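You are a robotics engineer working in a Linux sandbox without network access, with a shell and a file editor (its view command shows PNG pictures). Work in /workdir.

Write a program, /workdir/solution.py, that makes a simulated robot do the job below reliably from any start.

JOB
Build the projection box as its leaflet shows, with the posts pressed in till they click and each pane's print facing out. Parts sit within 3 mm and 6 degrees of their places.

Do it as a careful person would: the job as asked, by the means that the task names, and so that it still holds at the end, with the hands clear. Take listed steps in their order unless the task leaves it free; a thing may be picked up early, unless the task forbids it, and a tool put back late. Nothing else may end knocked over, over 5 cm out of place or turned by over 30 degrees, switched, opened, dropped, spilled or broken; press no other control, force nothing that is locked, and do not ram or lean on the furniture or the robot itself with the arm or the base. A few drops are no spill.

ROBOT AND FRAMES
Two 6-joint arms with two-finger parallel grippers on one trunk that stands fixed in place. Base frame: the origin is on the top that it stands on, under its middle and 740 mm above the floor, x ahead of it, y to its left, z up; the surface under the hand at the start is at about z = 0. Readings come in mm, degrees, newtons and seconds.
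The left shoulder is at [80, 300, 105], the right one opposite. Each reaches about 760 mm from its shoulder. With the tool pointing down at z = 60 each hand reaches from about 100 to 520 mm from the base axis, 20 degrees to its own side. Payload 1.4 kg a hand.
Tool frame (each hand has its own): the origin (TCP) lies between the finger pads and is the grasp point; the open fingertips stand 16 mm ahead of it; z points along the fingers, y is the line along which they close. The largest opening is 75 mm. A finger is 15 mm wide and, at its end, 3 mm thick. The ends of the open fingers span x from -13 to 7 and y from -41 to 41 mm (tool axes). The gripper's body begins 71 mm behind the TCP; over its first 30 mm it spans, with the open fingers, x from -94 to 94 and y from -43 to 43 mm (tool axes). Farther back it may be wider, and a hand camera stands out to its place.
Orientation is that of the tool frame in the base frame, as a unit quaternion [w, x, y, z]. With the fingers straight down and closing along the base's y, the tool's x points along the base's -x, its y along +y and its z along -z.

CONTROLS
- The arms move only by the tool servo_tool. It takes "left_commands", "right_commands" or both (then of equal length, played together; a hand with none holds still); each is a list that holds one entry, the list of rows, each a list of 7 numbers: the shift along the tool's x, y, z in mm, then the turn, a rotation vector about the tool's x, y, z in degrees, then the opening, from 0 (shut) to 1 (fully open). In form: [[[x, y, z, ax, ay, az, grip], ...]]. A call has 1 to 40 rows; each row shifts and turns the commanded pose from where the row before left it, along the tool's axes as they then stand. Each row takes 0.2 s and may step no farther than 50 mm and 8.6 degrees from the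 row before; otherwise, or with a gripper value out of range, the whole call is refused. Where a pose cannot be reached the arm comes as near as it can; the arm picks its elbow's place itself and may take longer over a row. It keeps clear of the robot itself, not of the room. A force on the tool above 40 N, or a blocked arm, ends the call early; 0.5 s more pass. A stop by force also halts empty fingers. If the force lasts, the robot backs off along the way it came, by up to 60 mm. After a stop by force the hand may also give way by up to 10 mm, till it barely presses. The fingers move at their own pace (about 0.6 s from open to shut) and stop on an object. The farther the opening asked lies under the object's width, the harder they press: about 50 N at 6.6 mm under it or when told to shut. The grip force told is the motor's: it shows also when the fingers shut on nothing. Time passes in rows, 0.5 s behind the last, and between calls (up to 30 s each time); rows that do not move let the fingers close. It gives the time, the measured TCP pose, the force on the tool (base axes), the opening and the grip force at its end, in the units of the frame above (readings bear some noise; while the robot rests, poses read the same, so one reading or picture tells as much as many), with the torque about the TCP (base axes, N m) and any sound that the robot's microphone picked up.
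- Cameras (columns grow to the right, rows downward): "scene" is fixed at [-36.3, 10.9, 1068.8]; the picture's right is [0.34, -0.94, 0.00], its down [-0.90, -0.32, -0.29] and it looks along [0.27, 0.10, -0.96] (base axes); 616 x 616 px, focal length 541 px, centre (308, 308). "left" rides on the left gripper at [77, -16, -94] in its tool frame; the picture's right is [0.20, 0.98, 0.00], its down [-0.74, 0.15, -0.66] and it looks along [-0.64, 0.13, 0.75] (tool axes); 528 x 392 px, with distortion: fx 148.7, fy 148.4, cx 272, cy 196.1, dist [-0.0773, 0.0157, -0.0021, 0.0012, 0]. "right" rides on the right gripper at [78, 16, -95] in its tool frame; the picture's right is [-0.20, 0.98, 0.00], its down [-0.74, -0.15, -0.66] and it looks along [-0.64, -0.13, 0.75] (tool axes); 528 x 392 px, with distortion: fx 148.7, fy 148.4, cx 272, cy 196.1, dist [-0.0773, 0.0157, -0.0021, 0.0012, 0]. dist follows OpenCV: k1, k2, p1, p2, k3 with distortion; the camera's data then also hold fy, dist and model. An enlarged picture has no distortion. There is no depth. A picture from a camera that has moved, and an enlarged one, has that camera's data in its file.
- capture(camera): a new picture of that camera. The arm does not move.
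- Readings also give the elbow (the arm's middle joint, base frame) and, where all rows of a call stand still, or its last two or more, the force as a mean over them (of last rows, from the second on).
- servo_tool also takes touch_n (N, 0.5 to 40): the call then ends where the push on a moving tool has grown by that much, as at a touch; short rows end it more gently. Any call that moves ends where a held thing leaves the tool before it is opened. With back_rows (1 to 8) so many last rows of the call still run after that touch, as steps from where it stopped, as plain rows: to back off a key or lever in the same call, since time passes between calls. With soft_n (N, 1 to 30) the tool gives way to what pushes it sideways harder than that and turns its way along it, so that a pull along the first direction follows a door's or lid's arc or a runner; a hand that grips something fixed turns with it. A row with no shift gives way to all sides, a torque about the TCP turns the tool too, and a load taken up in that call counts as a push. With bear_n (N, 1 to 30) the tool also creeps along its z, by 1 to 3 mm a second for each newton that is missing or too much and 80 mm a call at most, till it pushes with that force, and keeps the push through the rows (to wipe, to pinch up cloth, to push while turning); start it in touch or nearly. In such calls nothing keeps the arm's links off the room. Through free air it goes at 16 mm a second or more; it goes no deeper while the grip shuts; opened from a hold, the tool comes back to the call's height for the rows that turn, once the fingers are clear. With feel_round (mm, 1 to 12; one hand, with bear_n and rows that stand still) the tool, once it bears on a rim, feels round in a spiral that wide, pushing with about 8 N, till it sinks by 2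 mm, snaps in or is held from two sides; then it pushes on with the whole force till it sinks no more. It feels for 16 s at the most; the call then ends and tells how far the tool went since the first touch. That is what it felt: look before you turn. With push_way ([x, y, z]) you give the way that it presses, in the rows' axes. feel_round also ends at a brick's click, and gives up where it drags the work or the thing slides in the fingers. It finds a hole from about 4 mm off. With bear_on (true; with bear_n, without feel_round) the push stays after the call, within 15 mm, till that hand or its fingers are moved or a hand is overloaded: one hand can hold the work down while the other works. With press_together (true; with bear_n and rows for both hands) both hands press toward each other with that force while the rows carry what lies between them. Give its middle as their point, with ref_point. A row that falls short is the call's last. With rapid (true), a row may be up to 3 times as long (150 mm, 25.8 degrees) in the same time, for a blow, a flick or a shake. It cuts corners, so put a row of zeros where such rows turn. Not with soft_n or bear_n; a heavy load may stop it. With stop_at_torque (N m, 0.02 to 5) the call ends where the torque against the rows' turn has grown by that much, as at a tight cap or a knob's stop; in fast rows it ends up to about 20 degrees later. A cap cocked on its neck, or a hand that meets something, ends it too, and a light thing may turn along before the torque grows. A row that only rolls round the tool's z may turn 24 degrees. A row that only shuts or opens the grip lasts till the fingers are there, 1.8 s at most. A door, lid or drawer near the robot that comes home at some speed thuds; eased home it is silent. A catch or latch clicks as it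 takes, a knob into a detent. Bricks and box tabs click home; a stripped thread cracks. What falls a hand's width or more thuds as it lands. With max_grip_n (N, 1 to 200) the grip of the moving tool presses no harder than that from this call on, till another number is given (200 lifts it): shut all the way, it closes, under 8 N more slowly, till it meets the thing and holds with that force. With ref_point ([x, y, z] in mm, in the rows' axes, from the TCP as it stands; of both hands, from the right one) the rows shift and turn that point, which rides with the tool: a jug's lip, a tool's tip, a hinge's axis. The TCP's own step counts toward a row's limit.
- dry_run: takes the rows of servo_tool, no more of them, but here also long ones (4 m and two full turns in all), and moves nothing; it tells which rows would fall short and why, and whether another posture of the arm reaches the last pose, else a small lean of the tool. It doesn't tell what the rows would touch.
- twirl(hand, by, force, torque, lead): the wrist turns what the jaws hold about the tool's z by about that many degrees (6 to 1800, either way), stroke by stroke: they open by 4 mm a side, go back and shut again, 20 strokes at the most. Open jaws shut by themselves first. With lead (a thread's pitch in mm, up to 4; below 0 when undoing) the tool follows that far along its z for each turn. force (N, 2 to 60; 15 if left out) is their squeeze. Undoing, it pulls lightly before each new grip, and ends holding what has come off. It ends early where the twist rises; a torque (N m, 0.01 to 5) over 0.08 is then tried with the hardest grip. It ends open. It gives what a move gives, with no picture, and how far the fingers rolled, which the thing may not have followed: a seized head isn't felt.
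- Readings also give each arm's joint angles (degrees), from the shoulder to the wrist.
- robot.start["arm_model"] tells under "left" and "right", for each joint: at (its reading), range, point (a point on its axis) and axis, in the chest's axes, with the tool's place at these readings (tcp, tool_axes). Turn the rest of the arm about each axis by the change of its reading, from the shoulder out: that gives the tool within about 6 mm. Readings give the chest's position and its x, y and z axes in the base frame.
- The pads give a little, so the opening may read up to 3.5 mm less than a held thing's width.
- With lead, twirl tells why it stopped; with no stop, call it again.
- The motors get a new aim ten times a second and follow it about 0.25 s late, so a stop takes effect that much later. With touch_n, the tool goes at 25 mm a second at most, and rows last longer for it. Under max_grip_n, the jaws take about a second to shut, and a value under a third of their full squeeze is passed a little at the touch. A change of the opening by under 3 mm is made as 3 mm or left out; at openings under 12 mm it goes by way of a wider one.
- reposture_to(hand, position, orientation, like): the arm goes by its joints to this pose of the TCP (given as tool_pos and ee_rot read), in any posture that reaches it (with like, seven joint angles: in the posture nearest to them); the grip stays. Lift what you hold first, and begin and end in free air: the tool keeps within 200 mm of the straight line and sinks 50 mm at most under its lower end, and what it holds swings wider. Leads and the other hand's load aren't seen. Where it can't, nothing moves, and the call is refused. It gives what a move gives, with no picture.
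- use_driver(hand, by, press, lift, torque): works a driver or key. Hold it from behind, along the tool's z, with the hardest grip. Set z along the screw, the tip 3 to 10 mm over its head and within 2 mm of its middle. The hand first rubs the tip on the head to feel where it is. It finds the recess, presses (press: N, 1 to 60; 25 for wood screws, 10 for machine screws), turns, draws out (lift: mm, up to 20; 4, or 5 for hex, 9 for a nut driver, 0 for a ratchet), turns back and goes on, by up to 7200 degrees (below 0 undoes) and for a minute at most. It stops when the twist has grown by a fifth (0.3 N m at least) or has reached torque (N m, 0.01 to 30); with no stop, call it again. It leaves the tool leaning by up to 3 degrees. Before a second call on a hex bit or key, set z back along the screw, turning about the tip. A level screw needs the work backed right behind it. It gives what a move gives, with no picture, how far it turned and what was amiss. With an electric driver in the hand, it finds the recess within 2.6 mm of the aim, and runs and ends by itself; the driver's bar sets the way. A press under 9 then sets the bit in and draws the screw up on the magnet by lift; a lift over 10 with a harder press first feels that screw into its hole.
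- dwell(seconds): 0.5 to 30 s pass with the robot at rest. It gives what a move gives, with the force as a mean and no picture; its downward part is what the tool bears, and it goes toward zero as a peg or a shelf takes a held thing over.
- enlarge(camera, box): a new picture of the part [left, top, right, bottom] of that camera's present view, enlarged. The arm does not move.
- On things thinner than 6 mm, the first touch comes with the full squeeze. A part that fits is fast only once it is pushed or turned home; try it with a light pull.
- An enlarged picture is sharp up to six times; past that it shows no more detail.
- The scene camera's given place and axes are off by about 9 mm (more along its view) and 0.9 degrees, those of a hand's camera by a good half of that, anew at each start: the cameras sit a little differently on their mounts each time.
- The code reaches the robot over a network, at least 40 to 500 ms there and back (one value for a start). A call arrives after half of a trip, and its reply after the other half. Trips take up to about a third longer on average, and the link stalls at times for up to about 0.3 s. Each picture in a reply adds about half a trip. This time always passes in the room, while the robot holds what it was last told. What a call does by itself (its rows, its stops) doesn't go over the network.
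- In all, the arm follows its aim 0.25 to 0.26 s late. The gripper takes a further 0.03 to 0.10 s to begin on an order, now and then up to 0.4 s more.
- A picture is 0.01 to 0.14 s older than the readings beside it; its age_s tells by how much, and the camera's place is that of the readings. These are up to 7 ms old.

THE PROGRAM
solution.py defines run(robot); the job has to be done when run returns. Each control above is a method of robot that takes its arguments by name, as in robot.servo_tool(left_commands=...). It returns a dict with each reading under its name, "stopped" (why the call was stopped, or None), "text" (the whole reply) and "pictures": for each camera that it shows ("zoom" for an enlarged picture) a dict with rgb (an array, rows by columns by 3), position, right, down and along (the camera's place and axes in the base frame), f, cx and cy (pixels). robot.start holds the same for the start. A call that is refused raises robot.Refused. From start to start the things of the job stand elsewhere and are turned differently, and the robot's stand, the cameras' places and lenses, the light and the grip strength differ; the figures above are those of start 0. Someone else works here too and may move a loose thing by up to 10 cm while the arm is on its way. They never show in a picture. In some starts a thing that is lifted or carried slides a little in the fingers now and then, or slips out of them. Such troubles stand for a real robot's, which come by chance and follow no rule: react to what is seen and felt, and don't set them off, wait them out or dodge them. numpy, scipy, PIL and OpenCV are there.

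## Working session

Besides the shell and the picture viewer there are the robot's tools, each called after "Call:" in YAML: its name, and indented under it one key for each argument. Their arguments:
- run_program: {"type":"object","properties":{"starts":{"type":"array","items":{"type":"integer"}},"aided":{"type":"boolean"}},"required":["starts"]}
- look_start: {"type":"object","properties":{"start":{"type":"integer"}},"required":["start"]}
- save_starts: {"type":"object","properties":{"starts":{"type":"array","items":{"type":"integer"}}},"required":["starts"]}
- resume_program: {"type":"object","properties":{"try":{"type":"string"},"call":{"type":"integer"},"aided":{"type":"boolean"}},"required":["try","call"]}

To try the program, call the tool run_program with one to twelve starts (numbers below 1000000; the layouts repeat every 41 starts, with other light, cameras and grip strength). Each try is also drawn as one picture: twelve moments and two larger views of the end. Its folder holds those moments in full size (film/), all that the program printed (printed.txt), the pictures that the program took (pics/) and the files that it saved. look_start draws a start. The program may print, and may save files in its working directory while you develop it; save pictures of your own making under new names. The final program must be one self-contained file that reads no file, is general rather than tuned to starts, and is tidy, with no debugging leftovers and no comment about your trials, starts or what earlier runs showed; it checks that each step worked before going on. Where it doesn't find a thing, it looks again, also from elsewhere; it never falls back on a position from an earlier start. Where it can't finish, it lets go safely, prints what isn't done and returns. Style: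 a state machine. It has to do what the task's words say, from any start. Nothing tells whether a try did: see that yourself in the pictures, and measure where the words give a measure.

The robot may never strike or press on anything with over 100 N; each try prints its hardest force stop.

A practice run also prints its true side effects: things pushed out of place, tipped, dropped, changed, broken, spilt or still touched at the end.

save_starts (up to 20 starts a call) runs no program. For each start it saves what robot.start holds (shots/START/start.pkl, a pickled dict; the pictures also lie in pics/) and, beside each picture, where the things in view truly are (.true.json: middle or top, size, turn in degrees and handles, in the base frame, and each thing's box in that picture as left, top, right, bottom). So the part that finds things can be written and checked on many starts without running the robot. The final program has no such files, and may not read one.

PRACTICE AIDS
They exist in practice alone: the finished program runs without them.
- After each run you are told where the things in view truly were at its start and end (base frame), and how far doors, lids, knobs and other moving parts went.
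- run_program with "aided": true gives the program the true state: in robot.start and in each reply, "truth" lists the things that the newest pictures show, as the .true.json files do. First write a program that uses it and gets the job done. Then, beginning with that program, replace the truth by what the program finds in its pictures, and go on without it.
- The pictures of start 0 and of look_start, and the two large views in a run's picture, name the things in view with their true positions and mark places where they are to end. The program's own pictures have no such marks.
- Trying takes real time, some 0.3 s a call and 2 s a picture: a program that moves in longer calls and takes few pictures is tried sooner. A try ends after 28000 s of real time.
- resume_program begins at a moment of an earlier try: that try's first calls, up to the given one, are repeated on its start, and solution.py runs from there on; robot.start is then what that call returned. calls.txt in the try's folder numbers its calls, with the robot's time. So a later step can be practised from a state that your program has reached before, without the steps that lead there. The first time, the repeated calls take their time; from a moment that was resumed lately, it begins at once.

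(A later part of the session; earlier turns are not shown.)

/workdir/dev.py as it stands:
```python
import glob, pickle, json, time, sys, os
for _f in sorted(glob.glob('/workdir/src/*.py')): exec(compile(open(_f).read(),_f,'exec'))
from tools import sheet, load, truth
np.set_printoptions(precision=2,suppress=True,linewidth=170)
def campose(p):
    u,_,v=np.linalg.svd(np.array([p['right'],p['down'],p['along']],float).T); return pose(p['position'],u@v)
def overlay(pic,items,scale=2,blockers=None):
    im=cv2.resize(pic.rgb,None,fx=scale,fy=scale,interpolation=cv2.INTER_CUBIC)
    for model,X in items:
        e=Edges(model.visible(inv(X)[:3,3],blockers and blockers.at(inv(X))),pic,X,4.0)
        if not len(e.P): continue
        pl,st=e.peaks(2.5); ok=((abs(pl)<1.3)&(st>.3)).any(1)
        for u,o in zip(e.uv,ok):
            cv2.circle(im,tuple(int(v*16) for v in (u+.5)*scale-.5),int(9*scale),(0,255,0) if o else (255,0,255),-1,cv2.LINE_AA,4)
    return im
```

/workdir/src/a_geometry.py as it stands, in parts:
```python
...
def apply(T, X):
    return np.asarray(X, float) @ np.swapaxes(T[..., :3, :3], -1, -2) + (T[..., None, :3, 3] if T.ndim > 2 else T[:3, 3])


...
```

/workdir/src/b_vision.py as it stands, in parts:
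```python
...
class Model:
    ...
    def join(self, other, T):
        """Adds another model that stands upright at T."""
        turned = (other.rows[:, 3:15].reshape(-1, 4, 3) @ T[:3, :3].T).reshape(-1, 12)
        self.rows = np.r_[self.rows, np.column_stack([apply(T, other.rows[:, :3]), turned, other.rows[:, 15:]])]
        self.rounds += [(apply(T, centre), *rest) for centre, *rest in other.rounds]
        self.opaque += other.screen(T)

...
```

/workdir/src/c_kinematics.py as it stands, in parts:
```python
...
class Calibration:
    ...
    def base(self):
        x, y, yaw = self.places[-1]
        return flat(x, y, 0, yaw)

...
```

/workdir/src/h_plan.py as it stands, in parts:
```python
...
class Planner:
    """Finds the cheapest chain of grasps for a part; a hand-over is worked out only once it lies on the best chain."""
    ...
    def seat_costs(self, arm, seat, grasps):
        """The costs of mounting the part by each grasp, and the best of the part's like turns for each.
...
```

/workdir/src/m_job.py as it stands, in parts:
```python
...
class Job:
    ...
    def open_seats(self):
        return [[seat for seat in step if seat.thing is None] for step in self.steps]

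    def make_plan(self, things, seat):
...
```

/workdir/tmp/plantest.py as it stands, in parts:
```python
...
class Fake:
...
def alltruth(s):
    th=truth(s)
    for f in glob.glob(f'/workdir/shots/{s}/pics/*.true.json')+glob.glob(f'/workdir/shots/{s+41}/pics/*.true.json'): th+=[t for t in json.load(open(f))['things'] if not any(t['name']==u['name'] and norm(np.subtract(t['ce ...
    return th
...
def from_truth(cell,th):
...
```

```bash
cd /workdir/tmp && cat > pt2.py <<'EOF'
from plantest import *
for s in map(int,sys.argv[1:]):
  line='%2d'%s
  for mode in ('near','hard','post'):
    job=Job(Fake(s)); cell=job.cell; from_truth(cell,alltruth(s)); line+=' |'; t0=time.time()
    for st in job.steps[:2]:
        t=[t for t in cell.things if t.name==st[0].name][0]; t.seat=st[0].T; st[0].thing=t
    for _ in range(4):
        ss=next(filter(None,job.open_seats())); ts=[t for t in cell.things if t.name=='post' and t.seat is None]
        try:
            if mode=='near': p=job.make_plan(ts,min(ss,key=lambda s: apply(cell.calibration.base(), s.T[:3, 3])[0]))
            else:
                P=Planner(cell,ts[0]); seat=max(ss,key=lambda s:min(P.seat_costs(a,s,P.shape.grasps)[0].min() for a in cell.arms))
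                if mode=='hard': p=job.make_plan(ts,seat)
                else:
                    allp=[job.make_plan([t],x) for t in ts for x in ss] if 0 else None
                    p=job.make_plan(ts,min(ss,key=lambda s:-np.sum([np.isfinite(P.seat_costs(a,s,P.shape.grasps)[0]) for a in cell.arms])*-1))
        except Trouble: line+=' NONE'; break
        line+=' %s%.0f'%(''.join(a.name[0].upper() for a,k in p.holds),p.cost); p.thing.seat=p.seat.T; p.seat.thing=p.thing
    line+=' (%ds)'%(time.time()-t0)
  print(line,flush=True)
EOF
(timeout 560 python pt2.py 0 4 8 10 12 20 28 6 > p0.txt 2>&1 & timeout 560 python pt2.py 1 9 17 31 33 34 16 15 > p1.txt 2>&1; wait); sort -n p0.txt p1.txt
```

```text
 0 | R1 R0 L1 LRL6 (3s) | R1 L0 L0 LRL6 (4s) | R1 R0 L0 L1 (4s)
 1 | R1 L1 R1 LRL6 (2s) | R1 L1 L1 LRL6 (4s) | R1 L1 R1 LRL6 (5s)
 4 | L1 R1 L1 LRL7 (2s) | L1 R1 L3 R2 (4s) | L1 R1 L1 LRL7 (5s)
 6 | R2 R1 L1 R3 (1s) | R2 R1 R2 R2 (3s) | R1 R2 L1 R3 (4s)
 8 | R1 R1 LRL6 LRL6 (4s) | R1 L0 L1 LRL6 (4s) | L0 R1 LRL6 LRL6 (7s)
 9 | R2 NONE (1s) | RLRL12 R2 R0 R1 (8s) | RLRL12 R2 R0 R1 (9s)
10 | L0 L2 R1 LRL6 (2s) | L0 L2 LRL6 LRL6 (5s) | L0 L2 R1 LRL6 (4s)
12 | L0 R2 L2 LRL7 (2s) | R1 L1 L4 LRL7 (4s) | R1 R1 L7 LRL7 (6s)
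15 | L0 R2 L1 R1 (1s) | L0 R2 R1 R2 (3s) | R1 R2 R1 R2 (5s)
16 | L0 R2 L0 L2 (1s) | R1 L0 R1 L2 (3s) | R1 R0 L1 R2 (4s)
17 | R1 R2 R0 R1 (1s) | R1 R2 R0 R1 (3s) | RLRL12 R1 R0 R1 (9s)
20 | R0 R2 L0 L2 (1s) | R1 L0 L1 R2 (3s) | R1 R1 L0 L2 (4s)
28 | R2 L1 L1 LRL6 (2s) | R2 L0 L1 LRL6 (4s) | R2 L0 L1 LRL6 (5s)
31 | RLRL12 R0 R0 R2 (5s) | RLRL12 R0 R0 R2 (7s) | RLRL12 R0 R0 R2 (8s)
33 | R0 RLR8 R1 R1 (5s) | RLRL12 R0 R0 R1 (7s) | RLRL12 R0 R0 R1 (9s)
34 | R1 L0 L1 LRL6 (2s) | R1 L1 L1 R2 (3s) | R1 L1 L1 LRL6 (6s)
```

```bash
cd /workdir; wc -l src/*.py; cat tmp/cfg.json; cat solution.py; cat src/m_job.py
```

```text
   184 src/a_geometry.py
   306 src/b_vision.py
   170 src/c_kinematics.py
   213 src/d_arm.py
   137 src/e_space.py
   222 src/f_shapes.py
   260 src/g_cell.py
   138 src/h_find.py
   151 src/h_plan.py
   137 src/i_hands.py
   187 src/j_mount.py
   218 src/m_job.py
  2323 total
{"dump":1,"setbacks":4}
import sys; sys.path.insert(0,'/workdir')
from devrun import run


# ----------------------------------------------------------------------------- the job

def leaflet_steps():
    """The seats in the leaflet's order; those of one step may be filled in any order."""
    ends = [(-59, 0, 0), (59, 0, 0)]
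    return [[Seat("block", flat(0, 0, BASE_TOP, 0), 12, [(20, -12, 0), (20, 12, 0)])],
            [Seat("boss", flat(-16, 0, BASE_TOP + 22, 0), 18, [(0, 0, -18)])],
            [Seat("post", flat(POST_PLACE * x, POST_PLACE * y, BASE_TOP, 0), 12, [(0, 0, -12)], (10, 17, 24, 31), True) for x, y in CORNERS],
            [Seat("blue pane", flat(0, -POST_PLACE, BASE_TOP, 0), POST_HEIGHT, ends),
             Seat("green pane", flat(POST_PLACE, 0, BASE_TOP, 90), POST_HEIGHT, ends)],
            [Seat("top", flat(0, 0, BASE_TOP + POST_HEIGHT, 0), 12, [(POST_PLACE * x, POST_PLACE * y, 0) for x, y in CORNERS])]]


class Job:
    """The state machine. Each state is a method that returns the next state's name."""

    SETBACKS, VISITS = 10, 150

    def __init__(self, robot):
        self.cell, self.steps = Cell(robot), leaflet_steps()
        self.plan = self.mounting = self.trouble = self.attempt = None
        self.calibrated, self.setbacks, self.visits = False, 0, 0

    def step(self, state):
        """Runs a state. Trouble leads to recovery, and too much of it with one part to giving up."""
        self.visits += 1
        try:
            following = getattr(self, state)()
        except Exception as trouble:
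            print("Setback in the state '%s': %s" % (state, trouble))
            self.trouble, following = trouble, "recover"
            self.setbacks += 1
        if state in ("give_up", "finish"):
            return {"give_up": "finish", "finish": None}[state]
        return following if self.setbacks <= self.SETBACKS and self.visits <= self.VISITS else "give_up"

    @property
    def holder(self):
        return next((arm for arm in self.cell.arms if arm.load), None)

    def open_seats(self):
        return [[seat for seat in step if seat.thing is None] for step in self.steps]

    def make_plan(self, things, seat):
        for daring in (0.0, 1.0):
            plan = None
            for thing in things:
                plan = Planner(self.cell, thing, daring).plan(seat, plan.cost if plan else np.inf) or plan
            if plan:
                return plan
        raise Trouble("no way to bring the " + seat.name + " to its place")

    # ------------------------------------------------------------------------- getting to know the place

    def start(self):
        for arm in self.cell.arms:
            arm.glide(moved(arm.tool, (0, 0, 80), (0, -30, 0)), 20)
            arm.swing(PARK[arm.side])
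        look_for(self.cell, self.cell.scene, self.cell.missing())
        return "search"

    def search(self):
        cell = self.cell
        wanted = [thing for thing in cell.missing() if self.calibrated or thing is cell.base]
        search_for(cell, wanted)
        for thing in wanted:
            if thing.T is None and thing is not cell.leaflet:
                raise Trouble("the " + thing.name + " cannot be found")
        return "calibrate" if not self.calibrated else "carry" if self.holder else "choose"

    def calibrate(self):
        cell = self.cell
        for arm in cell.arms:
            sightings = calibrate(cell, arm)
            cell.park(arm)
            if sightings < 4:
                raise Lost(cell.base)
        if not tie_scene(cell):
            cell.lose(cell.base)
            cell.calibration.forget()
            raise Lost(cell.base)
        self.calibrated = True
        return "search"

    # ------------------------------------------------------------------------- bringing a part

    def choose(self):
        cell, seats = self.cell, next(filter(None, self.open_seats()), None)
        if seats is None:
            return "finish"
        seat = max(seats, key=lambda s: apply(cell.calibration.base(), s.T[:3, 3])[0])
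        self.plan = self.make_plan([thing for thing in cell.things if thing.name == seat.name and thing.seat is None], seat)
        return "locate"

    def locate(self):
        cell, thing, (arm, k) = self.cell, self.plan.thing, self.plan.holds[0]
        cell.park(cell.other(arm))
        self.attempt = thing, arm, k
        locate(cell, arm, thing, k)
        self.plan = self.make_plan([thing], self.plan.seat)
        return "pick"

    def pick(self):
        cell, thing, (arm, k) = self.cell, self.plan.thing, self.plan.holds[0]
        cell.park(cell.other(arm))
        self.attempt = thing, arm, k
        if abs(approach(cell, arm, thing, k)).max() > 14:
            self.plan = self.make_plan([thing], self.plan.seat)
            return "pick"
        grip(arm, thing, k)
        arm.glide(raised(arm.tool, thing.lift), 5)
        cell.in_hand(arm)
        return "carry"

    def carry(self):
        try:
            self.plan = self.make_plan([self.plan.thing], self.plan.seat)
        except Trouble:
            put_down(self.cell, self.holder)
            raise
        return "pass_on" if self.plan.meetings else "present"

    def pass_on(self):
        self.attempt = self.plan.thing, *self.plan.holds[1]
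        hand_over(self.cell, self.holder, self.plan.holds[1][1], self.plan.meetings[0])
        return "carry"

    # ------------------------------------------------------------------------- mounting it

    def present(self):
        self.attempt = self.plan.thing, *self.plan.holds[0]
        self.mounting = Mounting(self.cell, self.holder, self.plan.seat, self.plan.turn)
        if not self.mounting.arrive():
            return "carry"
        self.mounting.call_helper()
        self.mounting.hover()
        return "align"

    def align(self):
        mounting = self.mounting
        for n in range(6):
            mounting.gauge(2.0 if mounting.misses and not n else 1.0)
            confirmed = mounting.lined_up(1.5) and (n > 0 or mounting.misses > 0)
            if not mounting.align(0.5 if confirmed else 0.8):
                mounting.hover()
            elif confirmed:
                return "insert"
        raise Trouble("the " + mounting.thing.name + " cannot be lined up")

    def insert(self):
        if not (self.mounting.peck() or self.mounting.coax()):
            return "back_off"
        self.mounting.lower()
        return "press"

    def press(self):
        return "release" if self.mounting.press() else "back_off"

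    def back_off(self):
        self.mounting.back_off()
        if self.mounting.misses > 4:
            raise Trouble("the " + self.mounting.thing.name + " does not go in")
        return "align"

    def release(self):
        mounting = self.mounting
        let_go(mounting.arm, mounting.thing.shape.rises[mounting.arm.grasp] * EZ)
        if not (mounting.seat.clicks or mounting.inspect() or mounting.inspect()):
            raise Trouble("the " + mounting.thing.name + " does not sit in its place")
        mounting.thing.seat, mounting.seat.thing = mounting.seat.T @ mounting.turn, mounting.thing
        self.attempt, self.setbacks, self.visits = None, 0, 0
        return "choose"

    # ------------------------------------------------------------------------- trouble and the end

    def check_hands(self):
        """Finds out what the hands still hold, and takes them out of tight places."""
        cell = self.cell
        reply = cell.robot.dwell(seconds=1.5)
        for arm in cell.arms:
            arm.read(reply)
            if arm.load and arm.width < SHUT:
                cell.lose(arm.load)
            elif not arm.load and SHUT < arm.width and arm.opening < arm.width:
                arm.fingers(min(arm.width + RELEASE, OPENING))
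        for arm in sorted(cell.arms, key=lambda a: a.load is not None):
            withdraw(cell, arm)

    def recover(self):
        cell, trouble = self.cell, self.trouble
        if self.attempt:
            self.attempt[0].shun(*self.attempt[1:])
            self.attempt = None
        self.check_hands()
        if self.holder:
            cell.in_hand(self.holder)
        if isinstance(trouble, Lost) and not any(arm.load is trouble.thing for arm in cell.arms):
            cell.lose(trouble.thing)
        return "search"

    def give_up(self):
        self.check_hands()
        if self.holder:
            put_down(self.cell, self.holder)

    def finish(self):
        undone = [seat.name for step in self.open_seats() for seat in step]
        print("Not mounted: " + ", ".join(undone) + "." if undone else "The projection box is built.")
        for arm in self.cell.arms:
            self.cell.park(arm)


def run(robot):
    job, state = Job(robot), "start"
    while state:
        state = job.step(state)
```

```bash
cd /workdir; cat src/j_mount.py; cat devrun.py
```

```text
# ----------------------------------------------------------------------------- putting a part into its seat

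HOVER, PECK = 6.0, 5.0
NUDGE_DOUBT = np.array([0.2, 0.25, 0.3, 0.14, 0.11, 0.13])


class Mounting:
    """One arm brings its part into a seat, guided by its own camera and by the other arm's."""

    def __init__(self, cell, arm, seat, turn):
        self.cell, self.arm, self.seat, self.turn, self.thing = cell, arm, seat, turn, arm.load
        self.helper, self.blind, self.misses, self.aside = None, False, 0, np.zeros(3)
        # How the part sits in the hand, with the errors of the arm's model at this place taken into it.
        self.hold = arm.hold

    def place(self, q=None):
        """The part's pose in the base's frame, now or in other postures."""
        calibration, arm = self.cell.calibration, self.arm
        return inv(calibration.base()) @ calibration.tool(arm.side, arm.q if q is None else q, arm.push) @ self.hold

    def goal(self, height):
        """The tool's pose with the part at this height over its seat."""
        return self.cell.calibration.base() @ raised(self.seat.T, height) @ self.turn @ inv(self.hold)

    def gaps(self, Z):
        """How far the points that go in first are from their final places."""
        return apply(Z @ inv(self.turn), self.seat.entries) - apply(self.seat.T, self.seat.entries)

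    @property
    def heights(self):
        return self.gaps(self.place())[:, 2]

    def arrive(self):
        """Brings the part over its seat; tells whether it still sits in the fingers as it did."""
        cell, arm, before = self.cell, self.arm, self.arm.hold
        q = arm.readings(np.array([self.goal(self.seat.depth + RISE + more) for more in (24, 12, 0)]))
        cell.travel(arm, np.r_[q[(room(q) > 3) & (cell.space(arm, alone=True).clearance(q) > 8)], q[-1:]][0])
        pictures = cell.pictures_of(arm, self.thing, self.place(), self.seat, False)
        cell.in_hand(arm, pictures)
        self.hold = arm.hold
        try:
            self.hold = inv(arm.tool) @ self.find_base(arm, pictures) @ arm.tool @ arm.hold
        except Lost:
            self.blind = True
        return abs(twist(arm.hold @ inv(before))).max() < 5

    def find_base(self, arm, pictures):
        """Teaches the arm's model where the base shows; gives the error that is left of that model."""
        calibration, base = self.cell.calibration, self.cell.base_in(arm, pictures, 2.0)
        shift = twist(inv(calibration.base()) @ arm.camera @ base.X)
        if norm(shift[:2]) > 12 or abs(shift[5]) > 3:
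            calibration.new_place(arm.camera @ base.X)
        calibration.learn(arm.side, arm.q, arm.push, base)
        return calibration.base() @ inv(arm.camera @ base.X)

    def call_helper(self):
        """The other arm looks on from the side."""
        cell, seat, helper = self.cell, self.seat, self.cell.other(self.arm)
        B = cell.calibration.base()
        entries = apply(B @ raised(seat.T, seat.depth), seat.entries)
        points = np.r_[entries + 3 * EZ, entries + 3 * EZ, apply(B @ raised(seat.T, seat.depth + HOVER), self.thing.shape.corners[::2])]
        own = unit((entries.mean(0) - self.arm.camera[:3, 3]) * (1, 1, 0))
        face = (B @ seat.T)[:3, :3] @ self.thing.shape.face

        def dislike(rays):
            slope = np.arcsin(-rays[:, 2]) / DEG
            return 1.5 * (unit(rays * (1, 1, 0)) @ own) ** 2 + np.maximum(abs(slope - 33) - 10, 0) / 12 \
                + 6 * np.maximum(0.45 * norm(face) - abs(rays @ face), 0)

        postures = [self.arm.readings(self.goal(h)) for h in (0, seat.depth / 2)]
        postures += [pressing(self.arm.side, postures[0], self.tip(), force) for force in seat.forces[1::2]]
        swept = np.concatenate([cell.spheres(self.arm, q) for q in postures])
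        cell.travel(helper, cell.viewpoint(helper, points, 200, dislike, [self.thing], np.nan_to_num(swept)), other_stays=True)
        self.helper = helper
        if self.blind:
            self.find_base(helper, cell.pictures_of(helper, self.thing, self.place(), seat, False))
            self.gauge(2.0)

    def measure(self, Z, cov):
        """The part's pose in the base's frame as the cameras see it; it is expected at Z."""
        results = []
        for eye in (self.arm, self.helper)[self.blind:]:
            try:
                results.append(self.cell.over_base(eye, self.thing, Z, cov, self.seat))
            except Lost:
                if eye is self.helper and not results:
                    raise
        return fuse(*results[0], *results[1])[0] if len(results) == 2 else results[0][0]

    def gauge(self, looseness=1.0):
        cov = carry(IN_HAND * looseness ** 2 + spread(1.2, 0.3), inv(self.hold))
        self.hold = inv(self.arm.tool) @ self.cell.calibration.base() @ self.measure(self.place(), cov)

    def hover(self):
        self.arm.glide(self.goal(self.seat.depth + HOVER + 4), 3)
        self.arm.anchor()

    def landing(self, q):
        """Where the entry points would come down if the shoulder alone turned, how the part would be turned, and its height now."""
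        Z = self.place(np.stack([q, q + np.eye(6)[1]], -2))
        gaps = self.gaps(Z)
        fall = gaps[..., 1, :, :] - gaps[..., 0, :, :]
        height = gaps[..., 0, :, 2].mean(-1) - self.seat.depth
        way = (height + 0.6) / -fall[..., 2].mean(-1)
        down = gaps[..., 0, :, :] + way[..., None, None] * fall - self.aside
        turns = rotvec((Z @ inv(self.seat.T @ self.turn)).reshape(-1, 4, 4)[:, :3, :3]).reshape(Z.shape[:-2] + (3,))
        return down[..., :2], turns[..., 0, :] + way[..., None] * (turns[..., 1, :] - turns[..., 0, :]), height

    def errors(self, q):
        down, turn, height = self.landing(q)
        return np.column_stack([down.reshape(len(q), -1) / len(self.seat.entries) ** 0.5,
                                (0.25 if norm(turn[0]) < 1.8 else 0.6) * turn, 0.15 * (height - HOVER)])

    def lined_up(self, tolerance):
        down, turn, height = self.landing(self.arm.q)
        return norm(down).max() < tolerance and norm(turn) < 2 + tolerance and 2 < height < HOVER + 4

    def align(self, tolerance):
        """Nudges the joints that serve best until the part would come down within the tolerance."""
        arm = self.arm
        for n in range(14):
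            if self.lined_up(tolerance + 0.04 * max(n - 5, 0)):
                return True
            errors = self.errors(arm.q + np.r_[np.zeros((1, 6)), 0.1 * np.eye(6)])
            E, options = (errors[1:] - errors[0]).T / 0.1, []
            for used in itertools.product((0, 1), repeat=6):
                A = E * used
                change = -np.linalg.solve(A.T @ A + 0.08 * np.eye(6), A.T @ errors[0])
                doubt = NUDGE_DOUBT * used + 0.15 * abs(change)
                options.append((norm(errors[0] + E @ change) ** 2 + 0.5 * ((E * doubt) ** 2).sum() + 0.08 * change @ change, change))
            change = min(options[1:], key=lambda option: option[0])[1]
            arm.nudge(np.where(abs(change) > 0.01, change / max(abs(change).max() / 1.5, 1), 0))
        return False

    def tip(self):
        return apply(self.hold @ inv(self.turn), self.seat.entries.mean(0))

    def entered(self):
        return self.heights.mean() < self.seat.depth - 2.8

    def swoop(self, height):
        """Takes the part to a height by the shoulder alone."""
        self.arm.lean((self.heights.mean() - height) / sinking(self.arm.side, self.arm.q, self.tip())[1])

    def peck(self):
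        """Comes down on the seat; tells whether the part has found its way in."""
        self.swoop(self.seat.depth - PECK)
        return self.entered()

    def coax(self):
        self.arm.press(self.tip(), 3.0)
        return self.entered()

    def back_off(self):
        """Lifts the part off after a miss. Once misses repeat, the aim wanders round the measured place."""
        self.arm.relax()
        if self.entered():
            self.hover()
        else:
            self.swoop(self.seat.depth + HOVER)
            self.arm.anchor()
        self.misses += 1
        self.aside = (self.misses > 1) * about(2, 137 * self.misses) @ EX

    def lower(self):
        self.arm.clicked = False
        self.arm.glide(self.goal(0.0), 4, relax=False)

    def press(self):
        """Pushes the part home; tells whether it got there."""
        for force in self.seat.forces:
            self.arm.press(self.tip(), force)
            if self.arm.clicked or (not self.seat.clicks and self.heights.mean() < 1.0):
                break
        self.arm.relax()
        return self.arm.clicked if self.seat.clicks else self.heights.mean() < 4.5

    def inspect(self):
        """Measures the part that has been let go; tells whether it sits in its seat."""
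        goal = self.seat.T @ self.turn
        self.thing.cov = carry(spread(1.5, 1.5, 3, 2, 2, 2), pose(self.seat.entries.mean(0)))
        Z = self.measure(goal, self.thing.cov)
        self.thing.T, self.thing.lift = self.cell.calibration.base() @ Z, self.seat.depth + RISE
        error = twist(inv(goal @ pose(self.thing.shape.middle)) @ Z @ pose(self.thing.shape.middle))
        return norm(error[:3]) < 2.4 and norm(error[3:5 + (len(self.thing.shape.turns) < 12)]) < 4.5
import dev, inspect, traceback, io, re
from dev import *
sys.path.insert(0,'/workdir/tmp')
CFG=json.load(open('/workdir/tmp/cfg.json'))
HERE=os.path.basename(os.getcwd())
NAMES={'base':'projection base','block':'orange step block','boss':'orange round boss','post':'grooved post','blue pane':'blue pane','green pane':'green pane','top':'yellow pane','leaflet':'projection box leaflet'}
LOGF=open('log.txt','w')
class Proxy:
    def __init__(s,robot,n): s.robot,s.n,s.start,s.Refused,s.last,s.truth=robot,n,robot.start,robot.Refused,robot.start,robot.start.get('truth',[])
    def __getattr__(s,name):
        f=getattr(s.robot,name)
        def call(**k):
            s.n+=1; r=f(**k); s.last=r if 't' in r else s.last
            if r.get('pictures') and r.get('truth'): s.truth=r['truth']; watch(s.truth)
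            extra=[l for l in r['text'].split('\n') if not re.match(r'(t:|left_|right_|chest|truth|\w+ joints allow)',l)]
            if name=='servo_tool' and extra: log('   text',extra)
            return r
        return call
R=None; SEEN=[]; JOB=[None]
def watch(th):
    held=[NAMES[a.load.name] for a in JOB[0].cell.arms if a.load] if JOB[0] else []
    for u in th:
        if u['name'] in held or u['name']=='grooved post': continue
        c=[v for v in SEEN if v['name']==u['name'] and (u['name']!='parts board' or norm(np.subtract(u['centre'],v['centre']))<200)]
        if not c: SEEN.append(dict(u)); continue
        d=np.subtract(u['centre'],c[0]['centre']); y=wrap(u['yaw']-c[0]['yaw'])
        if norm(d)>2.5 or (abs(y)>1.5 and 'boss' not in u['name']): log('SHIFT',u['name'],d.round(),round(y),'tilt',u['tilt']); c[0].update(u)
def true_error(t,T):
    cell=JOB[0].cell; b=[v for v in SEEN if v['name']==NAMES['base']]
    if not b or not cell.calibration.places: return ''
    return versus(t,flat(*b[0]['centre'][:2],0,b[0]['yaw'])@inv(cell.calibration.base())@T,R.truth)
def log(*a):
    print('%3d %6.1f'%(R.n,R.last.get('t',0)),*a,file=LOGF,flush=True)
_fit=dev.fit; NF=[0]
def fit_logged(model,pictures,priors,cov,blockers=None,*a,**k):
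    k.update(zip(('keep','tries'),a)); t0=time.time(); f=_fit(model,pictures,priors,cov,blockers,**k); fr=inspect.stack()[1]; loc=fr.frame.f_locals
    if CFG.get('quiet') and fr.function in CFG['quiet']: return f
    NF[0]+=1; who=getattr(loc.get('arm') or loc.get('eye'),'name','?')[0]; what=getattr(loc.get('thing'),'name','') if fr.function!='base_in' else ''
    log('  fit%03d'%NF[0],fr.function,who,what,'share %.2f n %d'%(f.share,f.count),'moved',twist(inv(priors[0])@f.X).round(1),'d %d'%norm(f.X[:3,3]),'%.1fs'%(time.time()-t0))
    os.makedirs('fits',exist_ok=True)
    cv2.imwrite('fits/%03d.jpg'%NF[0],np.hstack([cv2.resize(overlay(p,[(model,f.X)],1.5,blockers),(792,588)) for p in pictures])[:,:,::-1])
    pickle.dump((model,[(p.f,p.centre,p.rgb) for p in pictures],priors,cov,blockers,k,f.X),open('fits/%03d.pkl'%NF[0],'wb')) if CFG.get('dump') else None
    return f
dev.fit=fit_logged
def wrap_after(cls,name,say):
    old=getattr(cls,name)
    def new(self,*a,**k):
        r=old(self,*a,**k); log('  '+name,*say(self,r,*a)); return r
    setattr(cls,name,new)
def mstate(m): return ('gaps',m.gaps(m.place()).mean(0).round(1),'rot',rotvec(m.place()[:3,:3]@(m.seat.T@m.turn)[:3,:3].T).round(1),'F',m.arm.force.round(0),'w',m.arm.width)
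for n in ('arrive','gauge','hover','align','peck','coax','back_off','lower','press','inspect'):
    if hasattr(Mounting,n): wrap_after(Mounting,n,lambda m,r,*a:(r if r is not None else '',)+mstate(m))
wrap_after(Mounting,'align',lambda m,r,*a:('   landing',m.landing(m.arm.q)[0].round(1).tolist()))
def zs(Z,seat): return (Z[:3,3]-seat.T[:3,3]).round(1), rotvec(Z[:3,:3]@seat.T[:3,:3].T).round(1)
wrap_after(Cell,'over_base',lambda c,r,arm,thing,Z,cov,seat,*a:(arm.name,)+((*zs(r[0],seat),'sig',np.sqrt(np.diag(r[1])).round(1)) if r else ('None',)))
wrap_after(Arm,'fingers',lambda a,r,o:(a.name,o,a.width,a.force.round(0)))
wrap_after(Arm,'press',lambda a,r,p,f:(a.name,f,apply(a.tool,p).round(1),a.force.round(0),a.clicked))
wrap_after(Planner,'plan',lambda P,p,*a:(P.thing.name,p and ([(x.name[0],int(k),int(np.arccos(-P.shape.grasps[k][2,2].clip(-1,1))/DEG)) for x,k in p.holds],round(float(p.cost),1))))
def alltruth(s):
    th=truth(s)
    for f in glob.glob(f'/workdir/shots/{s}/pics/*.true.json')+glob.glob(f'/workdir/shots/{s+41}/pics/*.true.json'): th+=[t for t in json.load(open(f))['things'] if not any(t['name']==u['name'] and norm(np.subtract(t['centre'],u['centre']))<10 for u in th)]
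    return th
def from_truth(cell,th):
    th=list(th)
    for t in cell.things:
        c=[u for u in th if u['name']==NAMES[t.name]]
        if not c: continue
        u=c[0]; th.remove(u); T=flat(*u['centre'],u['yaw'])
        if t.name=='boss' and u['tilt']>45: T=T@pose(R=about(1,u['tilt']))
        t.T=T@pose(-t.shape.middle); t.cov=carry(spread(4,4,3,*[1+u['tilt']*.7]*2,2),pose(t.shape.middle))
        if t.name=='leaflet': t.T=flat(u['centre'][0]-90,u['centre'][1],0,u['yaw']+90)
        t.first_seen=t.T
    cell.base.T[2,3]=0; cell.calibration.new_place(cell.base.T)
def versus(t,T,th):
    c=[u for u in th if u['name']==NAMES[t.name]]
    if not c: return '??'
    m=apply(T,t.shape.middle); u=min(c,key=lambda u:norm(m-u['centre'])); per={'post':90,'boss':1}.get(t.name,360)
    dy=wrap(yaw_of(T)-u['yaw']-(90 if t.name=='leaflet' else 0),per); dt=tilt_of(T)-u['tilt']; d=m-u['centre']
    return '(%d %d %d, %d %d)'%(*d,dy,dt)+('BAD' if norm(d[:2])>45 or abs(dy)>12 or abs(dt)>20 else '')
wrap_after(Cell,'sight',lambda c,r,arm,t,*a:('true error',true_error(t,t.T)))
_spot=dev.spot
def spot_logged(cell,eye,picture,thing):
    f=_spot(cell,eye,picture,thing)
    log(' spot',eye.name,thing.name,f and '%.2f %s'%(f.score,versus(thing,eye.camera@f.X,R.truth))); return f
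dev.spot=spot_logged; TH=[[]]
_nudge=Arm.nudge
def nudge_logged(a,c):
    q=a.q; _nudge(a,c); log('    nudge',c.round(2),(a.q-q).round(2))
Arm.nudge=nudge_logged
def dev_print(*a): log('PRINT',*a); print(R.n,*a)
dev.print=dev_print
class Pk(pickle.Pickler):
    def persistent_id(s,o): return 'robot' if isinstance(o,Proxy) else None
class Upk(pickle.Unpickler):
    def persistent_load(s,i): return R
def run(robot):
    global R
    res=CFG.get('resume'); R=Proxy(robot,int(res.split('/')[-1].split('_')[0]) if res else 0)
    start=int(HERE.split('start')[1]); TH[0]=alltruth(start%41)
    if res:
        job,state=Upk(open('/workdir/runs/'+res,'rb')).load()
        for a in job.cell.arms:
            if 'left_tool_pos' in robot.start: a.read(robot.start)
        exec(CFG.get('patch',''),globals(),dict(job=job,cell=job.cell)); state=CFG.get('state',state)
    else:
        job,state=Job(R),'start'
        if CFG.get('truth'): from_truth(job.cell,alltruth(start%41))
    if not res and 'patch' in CFG: exec(CFG['patch'],globals(),dict(job=job,cell=job.cell)); state=CFG.get('state',state)
    JOB[0]=job; os.makedirs('ck',exist_ok=True); counts={}; t0=time.time()
    while state:
        counts[state]=counts.get(state,0)+1
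        tr,job.trouble=job.trouble,None; Pk(open('ck/%d_%s.pkl'%(R.n,state),'wb')).dump((job,state)); job.trouble=tr
        log('STATE',state,'(real %d s)'%(time.time()-t0))
        if CFG.get('stop',{}).get(state)==counts[state]: break
        before=job.trouble
        try:
            state=job.step(state)
            if job.trouble is not before: log('TROUBLE',' < '.join('%s:%d'%(x.name,x.lineno) for x in traceback.extract_tb(job.trouble.__traceback__)[::-1]),type(job.trouble).__name__); job.trouble=job.trouble.with_traceback(None)
            if job.setbacks>=CFG.get('setbacks',99): break
        except Exception: log(traceback.format_exc()); print(traceback.format_exc()[-300:]); break
```

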